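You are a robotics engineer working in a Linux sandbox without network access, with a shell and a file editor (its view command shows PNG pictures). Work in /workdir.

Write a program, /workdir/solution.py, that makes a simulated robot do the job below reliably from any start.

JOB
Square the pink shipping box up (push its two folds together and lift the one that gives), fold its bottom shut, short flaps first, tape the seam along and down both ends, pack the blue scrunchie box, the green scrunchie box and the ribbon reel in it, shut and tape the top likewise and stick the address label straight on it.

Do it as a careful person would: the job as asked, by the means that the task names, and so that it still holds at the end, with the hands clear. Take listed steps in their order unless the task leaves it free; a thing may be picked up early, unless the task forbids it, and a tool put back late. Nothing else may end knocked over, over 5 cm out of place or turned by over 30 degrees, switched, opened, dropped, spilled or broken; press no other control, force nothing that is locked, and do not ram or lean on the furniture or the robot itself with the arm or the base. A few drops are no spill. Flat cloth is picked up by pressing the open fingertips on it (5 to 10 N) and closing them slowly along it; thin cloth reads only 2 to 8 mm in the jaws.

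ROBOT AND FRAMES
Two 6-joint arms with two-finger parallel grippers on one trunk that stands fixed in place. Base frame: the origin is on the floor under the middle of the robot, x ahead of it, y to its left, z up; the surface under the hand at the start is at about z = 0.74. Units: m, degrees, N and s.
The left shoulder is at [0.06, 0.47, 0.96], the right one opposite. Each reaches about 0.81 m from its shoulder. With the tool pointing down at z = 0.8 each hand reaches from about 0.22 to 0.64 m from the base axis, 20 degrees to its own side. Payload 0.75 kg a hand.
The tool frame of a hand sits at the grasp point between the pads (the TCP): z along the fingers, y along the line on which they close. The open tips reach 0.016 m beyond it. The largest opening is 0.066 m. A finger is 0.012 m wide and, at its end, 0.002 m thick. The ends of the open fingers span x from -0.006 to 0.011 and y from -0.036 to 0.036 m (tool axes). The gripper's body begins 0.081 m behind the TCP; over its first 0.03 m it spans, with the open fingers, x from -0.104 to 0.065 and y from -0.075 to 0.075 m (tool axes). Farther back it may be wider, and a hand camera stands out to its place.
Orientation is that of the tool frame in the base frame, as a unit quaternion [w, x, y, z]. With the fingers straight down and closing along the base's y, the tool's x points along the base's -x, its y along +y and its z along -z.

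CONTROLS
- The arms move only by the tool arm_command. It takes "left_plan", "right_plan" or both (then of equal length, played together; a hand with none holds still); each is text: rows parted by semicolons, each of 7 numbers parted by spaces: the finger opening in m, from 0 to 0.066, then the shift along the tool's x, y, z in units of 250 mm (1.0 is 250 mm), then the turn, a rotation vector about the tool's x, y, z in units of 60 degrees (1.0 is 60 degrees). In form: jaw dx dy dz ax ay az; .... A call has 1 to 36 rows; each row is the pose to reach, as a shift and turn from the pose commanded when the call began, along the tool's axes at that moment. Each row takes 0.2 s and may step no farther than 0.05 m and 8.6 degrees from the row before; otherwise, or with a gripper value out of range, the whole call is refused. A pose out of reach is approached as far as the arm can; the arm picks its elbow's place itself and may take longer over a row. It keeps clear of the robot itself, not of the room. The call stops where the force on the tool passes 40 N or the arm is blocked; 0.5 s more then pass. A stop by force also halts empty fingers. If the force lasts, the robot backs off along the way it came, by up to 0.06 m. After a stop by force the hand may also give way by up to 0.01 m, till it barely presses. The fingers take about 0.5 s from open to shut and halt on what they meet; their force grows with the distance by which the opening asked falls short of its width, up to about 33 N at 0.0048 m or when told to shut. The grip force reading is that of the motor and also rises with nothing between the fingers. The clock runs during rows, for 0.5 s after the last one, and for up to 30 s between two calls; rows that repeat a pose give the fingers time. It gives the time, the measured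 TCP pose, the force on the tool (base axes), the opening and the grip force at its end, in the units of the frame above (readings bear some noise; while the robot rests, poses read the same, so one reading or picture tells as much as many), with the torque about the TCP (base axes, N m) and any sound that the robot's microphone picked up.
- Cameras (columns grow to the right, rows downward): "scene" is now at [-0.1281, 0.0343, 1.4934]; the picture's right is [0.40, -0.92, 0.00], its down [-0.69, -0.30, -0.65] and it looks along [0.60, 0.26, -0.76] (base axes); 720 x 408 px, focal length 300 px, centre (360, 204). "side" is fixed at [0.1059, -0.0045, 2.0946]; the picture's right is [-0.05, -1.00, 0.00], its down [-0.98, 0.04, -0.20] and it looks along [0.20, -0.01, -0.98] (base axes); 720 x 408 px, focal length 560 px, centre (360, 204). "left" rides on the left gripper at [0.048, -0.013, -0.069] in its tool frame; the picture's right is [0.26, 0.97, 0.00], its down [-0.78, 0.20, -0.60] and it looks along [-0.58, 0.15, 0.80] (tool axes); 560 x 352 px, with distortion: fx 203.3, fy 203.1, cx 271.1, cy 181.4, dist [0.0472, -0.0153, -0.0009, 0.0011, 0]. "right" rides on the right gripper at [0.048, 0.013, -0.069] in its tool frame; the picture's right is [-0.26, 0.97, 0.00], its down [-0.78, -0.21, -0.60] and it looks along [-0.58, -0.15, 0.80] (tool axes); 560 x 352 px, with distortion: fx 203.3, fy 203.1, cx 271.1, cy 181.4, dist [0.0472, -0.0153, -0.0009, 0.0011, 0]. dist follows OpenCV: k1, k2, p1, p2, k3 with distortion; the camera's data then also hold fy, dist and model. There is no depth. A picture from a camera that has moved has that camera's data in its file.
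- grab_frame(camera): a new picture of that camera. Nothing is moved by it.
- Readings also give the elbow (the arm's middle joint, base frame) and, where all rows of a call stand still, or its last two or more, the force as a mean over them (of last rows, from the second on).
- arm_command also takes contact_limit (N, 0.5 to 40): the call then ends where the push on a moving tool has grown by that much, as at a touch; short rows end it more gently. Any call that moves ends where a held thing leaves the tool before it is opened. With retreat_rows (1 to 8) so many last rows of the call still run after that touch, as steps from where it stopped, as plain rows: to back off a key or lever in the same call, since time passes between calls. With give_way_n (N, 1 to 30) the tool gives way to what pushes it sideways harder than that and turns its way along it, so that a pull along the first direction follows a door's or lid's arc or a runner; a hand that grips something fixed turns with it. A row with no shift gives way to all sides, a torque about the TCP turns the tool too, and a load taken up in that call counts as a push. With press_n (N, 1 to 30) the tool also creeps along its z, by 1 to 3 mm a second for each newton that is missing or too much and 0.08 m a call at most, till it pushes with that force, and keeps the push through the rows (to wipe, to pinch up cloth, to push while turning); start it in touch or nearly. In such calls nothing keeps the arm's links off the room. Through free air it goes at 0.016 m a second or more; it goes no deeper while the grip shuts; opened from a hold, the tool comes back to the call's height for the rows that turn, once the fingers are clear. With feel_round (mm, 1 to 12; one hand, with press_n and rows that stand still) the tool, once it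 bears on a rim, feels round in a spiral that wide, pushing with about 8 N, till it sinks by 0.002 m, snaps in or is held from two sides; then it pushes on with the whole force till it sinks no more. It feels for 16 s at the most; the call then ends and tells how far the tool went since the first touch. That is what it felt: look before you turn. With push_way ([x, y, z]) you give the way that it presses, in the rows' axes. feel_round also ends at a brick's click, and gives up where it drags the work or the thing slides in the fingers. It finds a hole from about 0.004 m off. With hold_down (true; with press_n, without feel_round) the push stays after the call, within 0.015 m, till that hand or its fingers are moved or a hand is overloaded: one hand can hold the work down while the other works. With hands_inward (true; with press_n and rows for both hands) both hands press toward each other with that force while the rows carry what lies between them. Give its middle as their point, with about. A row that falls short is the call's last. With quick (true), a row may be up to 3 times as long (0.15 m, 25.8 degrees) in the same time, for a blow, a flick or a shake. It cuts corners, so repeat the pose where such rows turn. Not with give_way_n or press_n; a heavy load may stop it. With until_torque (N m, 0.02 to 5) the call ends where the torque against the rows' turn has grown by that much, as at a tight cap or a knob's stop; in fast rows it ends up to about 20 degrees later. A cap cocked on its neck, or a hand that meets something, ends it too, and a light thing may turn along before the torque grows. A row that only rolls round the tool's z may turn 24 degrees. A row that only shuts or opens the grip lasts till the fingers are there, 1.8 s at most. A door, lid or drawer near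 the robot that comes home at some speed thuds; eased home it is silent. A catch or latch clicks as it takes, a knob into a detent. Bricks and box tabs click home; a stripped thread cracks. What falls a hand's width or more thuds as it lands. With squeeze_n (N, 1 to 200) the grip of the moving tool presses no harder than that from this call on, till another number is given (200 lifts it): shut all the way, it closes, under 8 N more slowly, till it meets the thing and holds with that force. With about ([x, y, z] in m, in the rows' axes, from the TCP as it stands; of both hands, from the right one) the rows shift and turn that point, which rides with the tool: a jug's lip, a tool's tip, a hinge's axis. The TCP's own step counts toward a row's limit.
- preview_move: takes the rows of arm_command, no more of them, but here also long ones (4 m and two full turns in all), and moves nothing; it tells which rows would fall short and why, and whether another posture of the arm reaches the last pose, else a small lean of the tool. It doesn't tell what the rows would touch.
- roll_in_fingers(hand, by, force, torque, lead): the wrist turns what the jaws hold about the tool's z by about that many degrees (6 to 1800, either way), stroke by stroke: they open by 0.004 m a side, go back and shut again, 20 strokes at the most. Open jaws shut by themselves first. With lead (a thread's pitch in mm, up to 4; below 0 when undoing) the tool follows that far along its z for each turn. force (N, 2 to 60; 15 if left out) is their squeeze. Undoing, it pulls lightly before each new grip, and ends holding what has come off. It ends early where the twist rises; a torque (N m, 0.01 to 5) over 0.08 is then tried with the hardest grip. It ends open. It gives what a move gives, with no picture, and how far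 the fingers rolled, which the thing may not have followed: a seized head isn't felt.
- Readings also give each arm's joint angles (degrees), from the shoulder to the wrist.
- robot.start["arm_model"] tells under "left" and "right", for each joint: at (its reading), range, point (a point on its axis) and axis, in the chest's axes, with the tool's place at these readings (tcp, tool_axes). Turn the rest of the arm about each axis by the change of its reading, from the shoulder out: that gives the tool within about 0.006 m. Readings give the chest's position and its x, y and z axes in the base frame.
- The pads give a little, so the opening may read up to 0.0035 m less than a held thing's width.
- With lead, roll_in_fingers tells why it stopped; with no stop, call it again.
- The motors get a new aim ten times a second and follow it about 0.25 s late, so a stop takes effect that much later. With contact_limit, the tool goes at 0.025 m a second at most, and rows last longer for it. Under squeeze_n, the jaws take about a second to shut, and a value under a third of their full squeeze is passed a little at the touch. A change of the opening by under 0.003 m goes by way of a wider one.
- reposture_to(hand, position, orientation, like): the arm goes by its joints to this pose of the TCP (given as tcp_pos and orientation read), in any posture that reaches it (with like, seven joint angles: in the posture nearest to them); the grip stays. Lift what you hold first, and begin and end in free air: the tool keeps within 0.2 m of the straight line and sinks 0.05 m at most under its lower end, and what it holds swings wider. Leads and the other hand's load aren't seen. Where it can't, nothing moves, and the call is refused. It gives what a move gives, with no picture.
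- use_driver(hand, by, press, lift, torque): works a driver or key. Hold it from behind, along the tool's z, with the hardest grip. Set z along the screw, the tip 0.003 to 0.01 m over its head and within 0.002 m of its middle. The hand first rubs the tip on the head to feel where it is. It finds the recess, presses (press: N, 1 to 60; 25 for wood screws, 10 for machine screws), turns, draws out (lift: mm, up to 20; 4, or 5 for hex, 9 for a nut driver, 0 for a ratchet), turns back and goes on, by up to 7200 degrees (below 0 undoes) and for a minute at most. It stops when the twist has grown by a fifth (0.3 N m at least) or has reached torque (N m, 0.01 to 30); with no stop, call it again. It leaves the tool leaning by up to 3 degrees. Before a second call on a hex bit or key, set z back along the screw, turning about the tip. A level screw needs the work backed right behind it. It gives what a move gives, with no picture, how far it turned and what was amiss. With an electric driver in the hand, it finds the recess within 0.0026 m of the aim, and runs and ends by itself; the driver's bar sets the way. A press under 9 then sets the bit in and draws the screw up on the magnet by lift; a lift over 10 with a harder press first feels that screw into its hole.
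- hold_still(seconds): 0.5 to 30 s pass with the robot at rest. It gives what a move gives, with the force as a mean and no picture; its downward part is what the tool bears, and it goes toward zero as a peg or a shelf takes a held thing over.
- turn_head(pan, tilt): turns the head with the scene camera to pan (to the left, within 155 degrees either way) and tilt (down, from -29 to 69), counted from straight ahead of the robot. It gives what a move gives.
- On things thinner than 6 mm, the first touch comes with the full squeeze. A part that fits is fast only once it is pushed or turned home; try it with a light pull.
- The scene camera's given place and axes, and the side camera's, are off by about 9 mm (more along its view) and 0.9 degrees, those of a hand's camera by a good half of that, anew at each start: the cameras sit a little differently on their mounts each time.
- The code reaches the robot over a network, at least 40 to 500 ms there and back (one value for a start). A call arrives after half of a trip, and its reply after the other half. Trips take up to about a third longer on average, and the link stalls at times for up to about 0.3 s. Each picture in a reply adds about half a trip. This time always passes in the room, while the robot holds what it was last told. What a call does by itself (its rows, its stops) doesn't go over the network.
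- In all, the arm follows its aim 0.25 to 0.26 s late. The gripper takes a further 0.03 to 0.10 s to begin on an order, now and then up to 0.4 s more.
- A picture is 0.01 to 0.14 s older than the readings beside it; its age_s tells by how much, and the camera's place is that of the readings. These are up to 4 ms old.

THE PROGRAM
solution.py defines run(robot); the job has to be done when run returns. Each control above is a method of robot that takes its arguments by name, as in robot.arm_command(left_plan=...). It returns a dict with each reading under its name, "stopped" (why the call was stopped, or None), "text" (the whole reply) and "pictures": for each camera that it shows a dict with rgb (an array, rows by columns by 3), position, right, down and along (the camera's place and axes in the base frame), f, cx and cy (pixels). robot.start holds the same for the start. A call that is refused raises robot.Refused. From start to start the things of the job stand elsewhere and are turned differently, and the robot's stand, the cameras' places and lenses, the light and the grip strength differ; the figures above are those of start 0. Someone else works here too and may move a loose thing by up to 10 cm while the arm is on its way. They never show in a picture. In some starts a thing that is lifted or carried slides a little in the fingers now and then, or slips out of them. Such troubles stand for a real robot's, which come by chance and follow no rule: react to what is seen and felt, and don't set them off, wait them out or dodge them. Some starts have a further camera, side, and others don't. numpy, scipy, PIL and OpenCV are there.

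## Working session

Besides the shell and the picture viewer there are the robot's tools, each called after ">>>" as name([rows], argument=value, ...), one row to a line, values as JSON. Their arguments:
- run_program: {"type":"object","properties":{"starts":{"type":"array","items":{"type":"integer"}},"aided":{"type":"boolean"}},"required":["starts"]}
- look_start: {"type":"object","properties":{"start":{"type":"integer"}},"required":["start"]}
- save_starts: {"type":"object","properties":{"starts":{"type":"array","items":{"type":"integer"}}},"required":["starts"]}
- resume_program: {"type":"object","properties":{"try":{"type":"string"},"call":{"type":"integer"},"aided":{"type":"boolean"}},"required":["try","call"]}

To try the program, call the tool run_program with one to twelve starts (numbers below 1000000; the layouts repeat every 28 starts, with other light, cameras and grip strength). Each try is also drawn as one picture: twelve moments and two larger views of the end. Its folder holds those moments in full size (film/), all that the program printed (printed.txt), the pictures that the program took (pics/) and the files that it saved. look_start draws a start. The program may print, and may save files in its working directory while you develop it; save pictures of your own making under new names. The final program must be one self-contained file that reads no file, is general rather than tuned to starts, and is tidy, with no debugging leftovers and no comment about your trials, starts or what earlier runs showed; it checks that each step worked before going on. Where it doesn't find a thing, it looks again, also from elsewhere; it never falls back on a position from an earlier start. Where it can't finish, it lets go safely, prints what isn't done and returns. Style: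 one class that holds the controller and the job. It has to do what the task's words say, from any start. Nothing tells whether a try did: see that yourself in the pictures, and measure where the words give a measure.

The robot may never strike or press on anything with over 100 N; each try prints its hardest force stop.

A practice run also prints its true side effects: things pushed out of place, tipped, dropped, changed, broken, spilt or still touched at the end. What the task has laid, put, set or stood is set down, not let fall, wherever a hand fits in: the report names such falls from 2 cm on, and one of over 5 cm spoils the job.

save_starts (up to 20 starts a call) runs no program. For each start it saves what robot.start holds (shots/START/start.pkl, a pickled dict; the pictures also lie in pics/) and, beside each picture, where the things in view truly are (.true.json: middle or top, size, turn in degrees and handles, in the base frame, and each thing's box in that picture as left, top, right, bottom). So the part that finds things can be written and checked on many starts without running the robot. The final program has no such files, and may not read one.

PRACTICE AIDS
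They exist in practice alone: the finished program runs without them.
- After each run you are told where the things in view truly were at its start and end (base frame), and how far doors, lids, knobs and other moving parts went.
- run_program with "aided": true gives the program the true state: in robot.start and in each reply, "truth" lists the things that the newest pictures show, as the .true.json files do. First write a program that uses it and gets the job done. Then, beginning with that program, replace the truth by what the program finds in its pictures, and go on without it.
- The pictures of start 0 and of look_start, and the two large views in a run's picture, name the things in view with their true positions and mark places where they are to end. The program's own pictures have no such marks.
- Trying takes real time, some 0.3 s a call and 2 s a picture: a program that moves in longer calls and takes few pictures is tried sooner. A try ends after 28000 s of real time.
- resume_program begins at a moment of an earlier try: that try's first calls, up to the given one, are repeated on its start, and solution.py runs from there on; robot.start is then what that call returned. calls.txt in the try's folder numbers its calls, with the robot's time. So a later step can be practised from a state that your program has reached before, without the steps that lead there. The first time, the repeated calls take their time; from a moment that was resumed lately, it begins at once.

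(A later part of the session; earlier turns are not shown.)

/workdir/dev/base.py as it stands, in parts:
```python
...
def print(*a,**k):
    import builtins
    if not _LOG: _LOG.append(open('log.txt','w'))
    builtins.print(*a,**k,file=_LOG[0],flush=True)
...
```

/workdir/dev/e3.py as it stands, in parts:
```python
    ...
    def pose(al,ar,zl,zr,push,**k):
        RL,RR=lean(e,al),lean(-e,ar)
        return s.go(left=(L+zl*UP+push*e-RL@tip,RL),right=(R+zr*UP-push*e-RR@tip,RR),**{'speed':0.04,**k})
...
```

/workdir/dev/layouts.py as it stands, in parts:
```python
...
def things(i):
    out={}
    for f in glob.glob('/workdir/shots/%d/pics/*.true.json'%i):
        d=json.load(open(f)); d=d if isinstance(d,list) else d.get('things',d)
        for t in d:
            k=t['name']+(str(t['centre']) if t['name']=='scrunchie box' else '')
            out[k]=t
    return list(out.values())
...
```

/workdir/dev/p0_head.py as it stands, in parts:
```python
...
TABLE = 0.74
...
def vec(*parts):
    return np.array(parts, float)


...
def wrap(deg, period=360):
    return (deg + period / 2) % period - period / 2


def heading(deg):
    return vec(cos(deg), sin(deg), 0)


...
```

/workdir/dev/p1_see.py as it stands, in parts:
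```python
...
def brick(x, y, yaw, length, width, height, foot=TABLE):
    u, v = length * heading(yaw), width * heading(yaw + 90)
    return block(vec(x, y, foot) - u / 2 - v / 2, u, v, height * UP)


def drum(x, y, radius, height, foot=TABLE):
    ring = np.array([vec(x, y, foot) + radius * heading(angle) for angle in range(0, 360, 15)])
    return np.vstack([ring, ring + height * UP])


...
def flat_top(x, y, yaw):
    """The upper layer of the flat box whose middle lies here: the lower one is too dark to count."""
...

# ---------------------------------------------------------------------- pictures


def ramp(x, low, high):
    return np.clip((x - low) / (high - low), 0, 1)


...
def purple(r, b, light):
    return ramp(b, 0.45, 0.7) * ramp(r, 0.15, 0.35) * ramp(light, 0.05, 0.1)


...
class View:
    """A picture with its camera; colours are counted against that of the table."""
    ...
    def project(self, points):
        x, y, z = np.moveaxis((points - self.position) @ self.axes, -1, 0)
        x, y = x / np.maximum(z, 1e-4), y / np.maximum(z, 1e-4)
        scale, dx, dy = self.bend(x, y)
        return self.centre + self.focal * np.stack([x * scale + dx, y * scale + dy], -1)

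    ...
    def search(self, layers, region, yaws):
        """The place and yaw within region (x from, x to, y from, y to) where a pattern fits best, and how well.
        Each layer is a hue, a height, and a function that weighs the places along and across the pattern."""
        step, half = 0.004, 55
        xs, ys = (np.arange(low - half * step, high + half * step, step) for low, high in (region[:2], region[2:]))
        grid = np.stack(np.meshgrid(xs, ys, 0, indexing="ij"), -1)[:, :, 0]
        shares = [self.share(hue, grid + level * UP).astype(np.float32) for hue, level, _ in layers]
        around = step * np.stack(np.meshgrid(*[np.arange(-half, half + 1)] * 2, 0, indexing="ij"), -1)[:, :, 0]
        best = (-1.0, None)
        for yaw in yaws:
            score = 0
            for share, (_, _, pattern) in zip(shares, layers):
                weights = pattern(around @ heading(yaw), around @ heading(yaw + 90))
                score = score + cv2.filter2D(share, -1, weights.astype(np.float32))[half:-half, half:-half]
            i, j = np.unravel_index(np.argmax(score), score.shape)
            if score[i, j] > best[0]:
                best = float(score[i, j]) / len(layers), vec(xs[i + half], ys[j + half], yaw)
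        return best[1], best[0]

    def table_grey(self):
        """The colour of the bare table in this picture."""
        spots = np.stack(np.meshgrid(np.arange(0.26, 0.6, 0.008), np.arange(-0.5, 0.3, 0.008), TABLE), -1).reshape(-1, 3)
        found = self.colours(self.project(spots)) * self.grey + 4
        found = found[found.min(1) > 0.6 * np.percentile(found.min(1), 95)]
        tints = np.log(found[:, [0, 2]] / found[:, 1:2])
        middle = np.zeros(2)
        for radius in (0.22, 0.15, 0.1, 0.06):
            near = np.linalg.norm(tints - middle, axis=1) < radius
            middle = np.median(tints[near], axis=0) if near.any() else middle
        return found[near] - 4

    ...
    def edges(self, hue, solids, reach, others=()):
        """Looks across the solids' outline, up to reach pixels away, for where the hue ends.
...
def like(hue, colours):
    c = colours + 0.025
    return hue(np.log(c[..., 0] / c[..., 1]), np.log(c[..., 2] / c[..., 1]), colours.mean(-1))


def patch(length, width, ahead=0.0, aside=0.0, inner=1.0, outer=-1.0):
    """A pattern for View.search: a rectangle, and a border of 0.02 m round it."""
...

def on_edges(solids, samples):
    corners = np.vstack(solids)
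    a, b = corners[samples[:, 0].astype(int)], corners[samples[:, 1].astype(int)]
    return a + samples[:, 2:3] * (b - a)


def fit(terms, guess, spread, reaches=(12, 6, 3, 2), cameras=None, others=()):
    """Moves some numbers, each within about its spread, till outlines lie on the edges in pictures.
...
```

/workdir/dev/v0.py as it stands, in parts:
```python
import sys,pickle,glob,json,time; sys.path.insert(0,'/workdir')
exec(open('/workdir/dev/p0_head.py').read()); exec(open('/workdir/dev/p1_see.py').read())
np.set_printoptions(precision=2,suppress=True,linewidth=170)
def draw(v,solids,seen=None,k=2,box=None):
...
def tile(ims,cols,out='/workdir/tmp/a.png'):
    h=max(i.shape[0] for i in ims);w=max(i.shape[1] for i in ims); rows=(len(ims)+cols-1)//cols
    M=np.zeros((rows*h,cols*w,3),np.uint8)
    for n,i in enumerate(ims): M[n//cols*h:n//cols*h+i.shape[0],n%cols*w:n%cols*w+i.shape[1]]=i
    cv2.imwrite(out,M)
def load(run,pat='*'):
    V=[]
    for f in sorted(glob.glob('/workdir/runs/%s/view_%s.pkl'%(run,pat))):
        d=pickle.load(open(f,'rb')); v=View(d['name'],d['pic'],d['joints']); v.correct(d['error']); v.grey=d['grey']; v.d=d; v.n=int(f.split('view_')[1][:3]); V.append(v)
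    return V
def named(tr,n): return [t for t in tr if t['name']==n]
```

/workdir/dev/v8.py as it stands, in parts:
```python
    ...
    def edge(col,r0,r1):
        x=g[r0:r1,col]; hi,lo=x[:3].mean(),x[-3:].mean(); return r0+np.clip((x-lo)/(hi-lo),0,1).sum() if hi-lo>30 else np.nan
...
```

```bash
cd /workdir/dev; python3 - <<'E'
s=open('p1_see.py').read()
s=s.replace('''# ---------------------------------------------------------------------- pictures
''','''def fingertips(p, R):
    """The ends of the open fingers of a tool in this pose."""
    return [p + np.array([(x, side * (0.0325 + y), 0.016 - d) for d in (0, 0.028)
                          for x in (-0.0013 - 0.2 * d, 0.0085 + 0.24 * d) for y in (0, 0.0017 + 0.34 * d)]) @ R.T
            for side in (-1, 1)]


def scrunchie_box(place):
    return [brick(*place[:3], 0.105, 0.052, 0.034)]


def ribbon(place):
    return [drum(*place[:2], 0.0245, 0.025, TABLE + 0.002)]


def label(place):
    return [brick(*place[:3], 0.06, 0.076, 0.0003, 0.8157)]


def gun_handle(place):
    x, y, _ = vec(*place[:2], 0) - 0.089 * heading(place[2]) - 0.017 * heading(place[2] + 90)
    return [brick(x, y, place[2], 0.128, 0.021, 0.023, 0.7575)]


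def gun_roll(place):
    x, y, _ = vec(*place[:2], 0) + 0.035 * heading(place[2]) + 0.008 * heading(place[2] + 90)
    return [drum(x, y, 0.0535, 0.048, 0.745)]


# ---------------------------------------------------------------------- pictures
''')
s=s.replace('''def on_edges(''','''ITEMS = ("blue box", "green box", "reel")
# For each thing: how to search for it (layers, region, yaws, least score) and the parts to fit.
THINGS = {
    "flat box": ([(pink, 0.75, patch(0.36, 0.246))], (0.22, 0.62, -0.5, 0.12), range(-140, -39, 5), 0.45,
                 [(pink, lambda place: flat_top(*place[:3]))]),
    "blue box": ([(blue, 0.764, patch(0.11, 0.06))], (0.18, 0.68, -0.4, 0.38), range(0, 180, 10), 0.3, [(blue, scrunchie_box)]),
    "green box": ([(green, 0.764, patch(0.11, 0.06))], (0.18, 0.68, -0.4, 0.38), range(0, 180, 10), 0.3, [(green, scrunchie_box)]),
    "reel": ([(purple, 0.76, patch(0.05, 0.05))], (0.18, 0.68, -0.4, 0.38), [0], 0.25, [(purple, ribbon)]),
    "gun": ([(red, 0.775, patch(0.13, 0.026, -0.089, -0.017)), (red, 0.795, patch(0.055, 0.055, 0.035, 0.008)),
             (amber, 0.793, patch(0.06, 0.06, 0.035, 0.008, -0.5, 1))], (0.28, 0.62, -0.72, -0.28), range(-30, 55, 4), 0.3,
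            [(red, gun_handle), (amber, gun_roll)]),
    "label": ([(white, 0.816, patch(0.06, 0.076)), (dark, 0.816, patch(0.06, 0.076, 0, 0, 0, 1)),
               (dark, 0.815, patch(0.05, 0.1, 0.07, 0, 1, 0))], (0.3, 0.7, -0.1, 0.33), range(-50, 55, 5), 0.45, [(white, label)]),
}


def on_edges(''')
s=s.replace("    def table_grey(self):",'''    def table_edges(self):
        """The x of the table's near edge, or of where the robot hides it, and the y of its left edge."""
        xs, ys = np.arange(0.16, 0.47, 0.004), np.arange(0.08, 0.42, 0.004)
        colours = self.colours(self.project(np.stack(np.meshgrid(xs, ys, TABLE, indexing="ij"), -1)[:, :, 0]))
        bare = like(lambda r, b, light: (np.hypot(r, b) < 0.13) & (light > 0.42), colours)
        left = ys[np.flatnonzero(bare.mean(0) > 0.15).max(initial=0)]
        return xs[np.argmax(bare[:, ys <= left].mean(1) > 0.2)], left

    def table_grey(self):''')
open('p1_see.py','w').write(s)
E
cat > v9.py <<'E'
from v0 import *
from layouts import things
TN={'flat box':'pink shipping box','blue box':'scrunchie box','green box':'scrunchie box','reel':'ribbon reel','gun':'red tape gun','label':'address label'}
def truth_err(name,x,tr):
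    best=None
    for t in tr:
        if t['name']!=TN[name]: continue
        c=vec(*t['centre'])+(name=='flat box')*.075*heading(t['yaw']); d=x[:2]-c[:2]
        e=np.r_[1e3*d,0 if name=='reel' else wrap(x[2]-t['yaw']-90*(name=='label'),180)]
        if best is None or np.hypot(*e[:2])<np.hypot(*best[:2]): best=e
    return best
if __name__=='__main__':
  for i in range(28):
    v=View('scene',pickle.load(open(f'../shots/{i}/start.pkl','rb'))['pictures']['scene']); v.grey=np.median(v.table_grey(),0); o=[]; tr=things(i); E={}
    for name,(layers,region,yaws,least,parts) in THINGS.items():
        g,sc=v.search(layers,region,yaws)
        x,sd,ag=fit([(v,h,f) for h,f in parts],g,(.008,.008,6),(4,3,2)); e=truth_err(name,x,tr)
        if name=='flat box': e0=e if e is not None else np.zeros(3)
        o.append('%s %.2f %.1f %s'%(name[:2],sc,ag.mean(),'-' if e is None else '%3.0f %3.0f %3.0f'%(*(e-e0*(name!='flat box'))[:2],e[2])))
    rag=named(tr,'yellow rag')
    print('%2d'%i,' | '.join(o),np.round(v.table_edges(),2))
E
python3 v9.py
```

```text
 0 fl 0.96 1.0  -7  -8  -1 | bl 0.90 1.0  13  -0  -2 | gr 0.77 1.0  11  -6  -1 | re 0.37 0.4   6  -5   0 | gu 0.37 0.3 - | la 0.75 0.4   7 -15  57 [0.23 0.33]
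 1 fl 0.91 0.6  -7  -7  -1 | bl 0.81 0.8   2  -4  -2 | gr 0.77 0.6   6  -2  -3 | re 0.26 0.2   5  -9   0 | gu 0.33 0.2 - | la 0.77 0.2   3 -15  46 [0.22 0.22]
 2 fl 0.96 0.9   3   5   0 | bl 0.85 0.9   4   2  -1 | gr 0.63 0.9   3  -1  -2 | re 0.30 0.4   4   2   0 | gu 0.35 0.3  21 -20  41 | la 0.76 0.3 111  45  78 [0.23 0.2 ]
 3 fl 0.90 0.7  -8 -12   1 | bl 0.86 0.8  -3  -2   0 | gr 0.80 0.7  -7  -9  -2 | re 0.21 0.2 -14  -7   0 | gu 0.42 0.3 - | la 0.68 0.5 -19  -9  35 [0.22 0.32]
 4 fl 0.96 0.9   5   3   1 | bl 0.89 0.8  -2  -1  -3 | gr 0.81 0.9  -3   1   2 | re 0.30 0.3  -5   4   0 | gu 0.45 0.3 - | la 0.77 0.2 -10   3  45 [0.22 0.3 ]
 5 fl 0.95 1.0  -3  -7  -1 | bl 0.90 1.0  11   0  -1 | gr 0.77 0.9   8  -1   0 | re 0.34 0.4   9  -3   0 | gu 0.38 0.2  19 -22  49 | la 0.67 0.3  10  -8  53 [0.24 0.28]
 6 fl 0.90 0.5  14 -20  -0 | bl 0.89 1.0   5  10   0 | gr 0.68 0.8   1   6  -2 | re 0.16 0.1   4   0   0 | gu 0.43 0.3 - | la 0.70 0.1 152   1  50 [0.23 0.24]
 7 fl 0.88 0.6 - | bl 0.89 1.0   6  -3  -1 | gr 0.71 1.0   6   0  -0 | re 0.23 0.3  -2 -11   0 | gu 0.42 0.3  21 -31  45 | la 0.69 0.2  41 -39  74 [0.22 0.34]
 8 fl 0.98 1.0   1 -23   1 | bl 0.89 1.0   2   4  -0 | gr 0.70 0.8   2   3   1 | re 0.22 0.3   2   3   0 | gu 0.38 0.3 - | la 0.71 0.2   3 112  49 [0.22 0.22]
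 9 fl 0.96 0.9   6   6   0 | bl 0.89 1.0   2   0  -0 | gr 0.84 1.0   2   0  -1 | re 0.25 0.2   2   1   0 | gu 0.34 0.2  19 -11  34 | la 0.84 0.3   2   0  21 [0.23 0.3 ]
10 fl 0.99 1.0 -10 -18   1 | bl 0.86 1.0   1   1  -0 | gr 0.86 1.0   2   2   0 | re 0.33 0.4  -1  -0   0 | gu 0.44 0.3 - | la 0.67 0.4  -2  -5  50 [0.21 0.27]
11 fl 0.95 0.7  11  -3   1 | bl 0.86 0.8   3   2  -2 | gr 0.76 0.8   2   3  -2 | re 0.23 0.3   2   2   0 | gu 0.35 0.2 - | la 0.74 0.3  14 -13  57 [0.23 0.3 ]
12 fl 0.93 0.8   3 -18   2 | bl 0.87 0.7  -9   0   1 | gr 0.82 0.8 -10   3   1 | re 0.26 0.1  -0  -2   0 | gu 0.41 0.4 - | la 0.71 0.1  21 118  49 [0.21 0.22]
13 fl 0.97 1.0 - | bl 0.89 1.0 -11  -7   2 | gr 0.62 0.9 -11  -7   0 | re 0.39 0.3 -15  -8   0 | gu 0.39 0.3 - | la 0.66 0.2 -15 -12  49 [0.21 0.33]
14 fl 0.95 0.8 -10  12  -1 | bl 0.90 0.9   2   3   0 | gr 0.70 1.0   3   2  -1 | re 0.39 0.4   3   5   0 | gu 0.48 0.3 - | la 0.88 0.3   2   8  18 [0.21 0.31]
15 fl 0.88 0.5  26 -14  -0 | bl 0.86 1.0   7   4  -0 | gr 0.73 0.9   7   8  -1 | re 0.26 0.2  34   3   0 | gu 0.38 0.3  25 -32  44 | la 0.71 0.2  82  96  37 [0.25 0.24]
16 fl 0.97 0.9   5   9   1 | bl 0.78 1.0  -2  -3   1 | gr 0.71 0.9  -1  -2   3 | re 0.37 0.5  -1  -3   0 | gu 0.44 0.3  20  -8  35 | la 0.78 0.2  -2   4  29 [0.22 0.2 ]
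17 fl 0.97 1.0  11  13   1 | bl 0.87 1.0  -2  -1   2 | gr 0.80 1.0  -4   3   1 | re 0.28 0.4  -1  -1   0 | gu 0.36 0.2  27 -18  35 | la 0.72 0.1  60 102  42 [0.22 0.26]
18 fl 0.93 0.8 -27  -8   0 | bl 0.88 1.0   4  -0  -1 | gr 0.81 1.0   4  -1   1 | re 0.28 0.2  -1  -3   0 | gu 0.44 0.3 - | la 0.73 0.3  10   4  49 [0.2  0.23]
19 fl 0.96 0.8   4  -2   1 | bl 0.93 1.0   5   3   0 | gr 0.85 0.7   2   5  -1 | re 0.32 0.3   8   3   0 | gu 0.47 0.4 - | la 0.74 0.2   6   5  28 [0.22 0.3 ]
20 fl 0.92 0.6  -1  -2   1 | bl 0.83 0.5  -1 -13   1 | gr 0.81 0.8  -1  -3   1 | re 0.33 0.3  -3 -12   0 | gu 0.40 0.2 - | la 0.77 0.2  77  61  53 [0.23 0.33]
21 fl 0.96 0.9  -1  -0   0 | bl 0.89 1.0   7  -3  -3 | gr 0.82 1.0   6  -0  -0 | re 0.38 0.5   2  -3   0 | gu 0.41 0.3 - | la 0.66 0.2 155  64  55 [0.23 0.34]
22 fl 0.96 0.9 - | bl 0.84 1.0  10   1   1 | gr 0.71 1.0   8   0   1 | re 0.39 0.4   9   0   0 | gu 0.41 0.4 - | la 0.66 0.2  11  -1  57 [0.23 0.34]
23 fl 0.95 1.0  13  -1   1 | bl 0.80 1.0   2   6   1 | gr 0.75 0.8   5   4  -1 | re 0.28 0.3   5   6   0 | gu 0.40 0.4  25 -20  39 | la 0.63 0.1 105 199  49 [0.23 0.3 ]
24 fl 0.96 0.8   7  12   1 | bl 0.87 1.0  -2  -2  -1 | gr 0.86 1.0  -6  -0   0 | re 0.32 0.4  -5  -2   0 | gu 0.39 0.2  22 -10  37 | la 0.77 0.2  -3  -9  41 [0.22 0.3 ]
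25 fl 0.95 0.9 -14  -8   1 | bl 0.86 0.8   1  -5   2 | gr 0.78 0.9  -1  -6   2 | re 0.33 0.4   2  -2   0 | gu 0.40 0.3 - | la 0.67 0.2  -9  -7  13 [0.21 0.27]
26 fl 0.94 0.5  10  -7  -0 | bl 0.81 1.0   8   3  -1 | gr 0.67 0.8  11  -1  -3 | re 0.29 0.2  15   6   0 | gu 0.38 0.4  26 -25  39 | la 0.78 0.3  11   5  43 [0.24 0.29]
27 fl 0.96 1.0 -15   4   1 | bl 0.94 0.8   4  -0  -0 | gr 0.72 1.0   2  -1  -0 | re 0.38 0.5   1  -2   0 | gu 0.44 0.4 - | la 0.67 0.4  -4   2  49 [0.21 0.19]
```

```bash
cd /workdir/dev; python3 - <<'E'
s=open('p1_see.py').read()
s=s.replace('''            if score[i, j] > best[0]:
                best = float(score[i, j]) / len(layers), vec(xs[i + half], ys[j + half], yaw)
        return best[1], best[0]''','''            if score[i, j] > best[0]:
                best = float(score[i, j]), vec(xs[i + half], ys[j + half], yaw)
        return best[1], best[0] / len(layers)''')
s=s.replace("ramp(b, 0.45, 0.7) * ramp(r, 0.15, 0.35) * ramp(light, 0.05, 0.1)","ramp(b, 0.2, 0.4) * ramp(r, 0.05, 0.2) * ramp(b - r, -0.05, 0.08) * ramp(light, 0.1, 0.18)")
open('p1_see.py','w').write(s)
E
python3 v9.py | cut -d'|' -f4-; cat > v10.py <<'E'
from v0 import *
ims=[]
for i in (0,6,12,19):
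    v=View('scene',pickle.load(open(f'../shots/{i}/start.pkl','rb'))['pictures']['scene']); v.grey=np.median(v.table_grey(),0)
    for name in('reel','gun','label'):
        layers,region,yaws,least,parts=THINGS[name]
        g,sc=v.search(layers,region,yaws); x,sd,ag=fit([(v,h,f) for h,f in parts],g,(.008,.008,6),(4,3,2))
        u=v.project(vec(*x[:2],.78)).astype(int); S=sum([f(x) for _,f in parts],[]); w=55 if name=='gun' else 27.5
        ims.append(draw(v,S,v.edges(parts[-1][0],parts[-1][1](x),2),4 if name=='gun' else 8,(u[0]-w,u[1]-w*.8,u[0]+w,u[1]+w*.8)))
tile([ims[j*3+k] for k in range(3) for j in range(4)],4)
E
python3 v10.py
```

```text
 re 0.62 0.7   7  -4   0 | gu 0.50 0.3 - | la 0.91 0.7   6 -10   1 [0.23 0.33]
 re 0.56 0.5   4  -8   0 | gu 0.47 0.3 - | la 0.90 0.8  -2  -9  -2 [0.22 0.22]
 re 0.58 0.7   2   1   0 | gu 0.57 0.6   4  -3   1 | la 0.83 0.7   6   1  -2 [0.23 0.2 ]
 re 0.56 0.6 -15  -4   0 | gu 0.59 0.4 - | la 0.90 1.0 -20  -5   2 [0.22 0.32]
 re 0.59 0.6  -7   3   0 | gu 0.59 0.3 - | la 0.82 0.5  -7   2  -1 [0.22 0.3 ]
 re 0.61 0.8   6  -2   0 | gu 0.57 0.6  -1  -2   1 | la 0.87 1.0   6  -4   0 [0.24 0.28]
 re 0.56 0.6   4   3   0 | gu 0.61 0.6 - | la 0.85 0.7   6   6  -0 [0.23 0.24]
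 re 0.56 0.5   5  -5   0 | gu 0.57 0.4   3 -12   2 | la 0.76 0.8   8  -4  -0 [0.22 0.34]
 re 0.54 0.5   1   2   0 | gu 0.58 0.5 - | la 0.78 0.7  -3   4   1 [0.22 0.22]
 re 0.58 0.5   1   0   0 | gu 0.43 0.2   5   1   2 | la 0.87 0.4  -5   3 -13 [0.23 0.3 ]
 re 0.60 0.8  -3  -1   0 | gu 0.58 0.4 - | la 0.95 1.0  -2   0   0 [0.21 0.27]
 re 0.58 0.5   3   2   0 | gu 0.43 0.2 - | la 0.80 0.5   7   1  -2 [0.23 0.3 ]
 re 0.57 0.7  -2   3   0 | gu 0.59 0.5 - | la 0.83 0.6  -8   5   0 [0.21 0.22]
 re 0.65 0.8 -16  -9   0 | gu 0.52 0.3 - | la 0.92 1.0 -15  -7   1 [0.21 0.33]
 re 0.66 0.8   1   5   0 | gu 0.67 0.5 - | la 0.90 0.6   3   6   4 [0.21 0.31]
 re 0.56 0.8   8   2   0 | gu 0.64 0.7   5 -12  -1 | la 0.81 0.5  12   9   3 [0.25 0.24]
 re 0.65 0.6  -1  -3   0 | gu 0.69 0.7   4   5   1 | la 0.85 0.4 -10   8  -7 [0.22 0.2 ]
 re 0.57 0.6  -2   0   0 | gu 0.52 0.3  11  -5   2 | la 0.79 0.8  -2   5   2 [0.22 0.26]
 re 0.56 0.7  -2  -2   0 | gu 0.64 0.5 - | la 0.93 1.0   1  -2  -1 [0.2  0.23]
 re 0.59 0.6   7   4   0 | gu 0.72 0.7 - | la 0.94 1.0   4   6   1 [0.22 0.3 ]
 re 0.61 0.6   1  -9   0 | gu 0.53 0.3 - | la 0.93 0.9  -7  -8  -2 [0.23 0.33]
 re 0.63 0.8   1  -3   0 | gu 0.52 0.3 - | la 0.92 1.0   0  -5  -0 [0.23 0.34]
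 re 0.65 0.9   7   0   0 | gu 0.61 0.5 - | la 0.91 1.0   8   1   1 [0.23 0.34]
 re 0.60 0.6   3   7   0 | gu 0.63 0.7   7  -4   1 | la 0.81 1.0   5   5  -0 [0.23 0.3 ]
 re 0.60 0.6  -5  -1   0 | gu 0.56 0.2   7   3   5 | la 0.83 0.6  -9   0   1 [0.22 0.3 ]
 re 0.58 0.5   2  -1   0 | gu 0.55 0.4 - | la 0.71 0.5  -8  -6  -3 [0.21 0.27]
 re 0.57 0.8   9   3   0 | gu 0.51 0.4   8  -8  -1 | la 0.87 0.8  11   7  -2 [0.24 0.29]
 re 0.64 0.8  -0  -3   0 | gu 0.65 0.6 - | la 0.82 0.5  -1   4  -1 [0.21 0.19]
```

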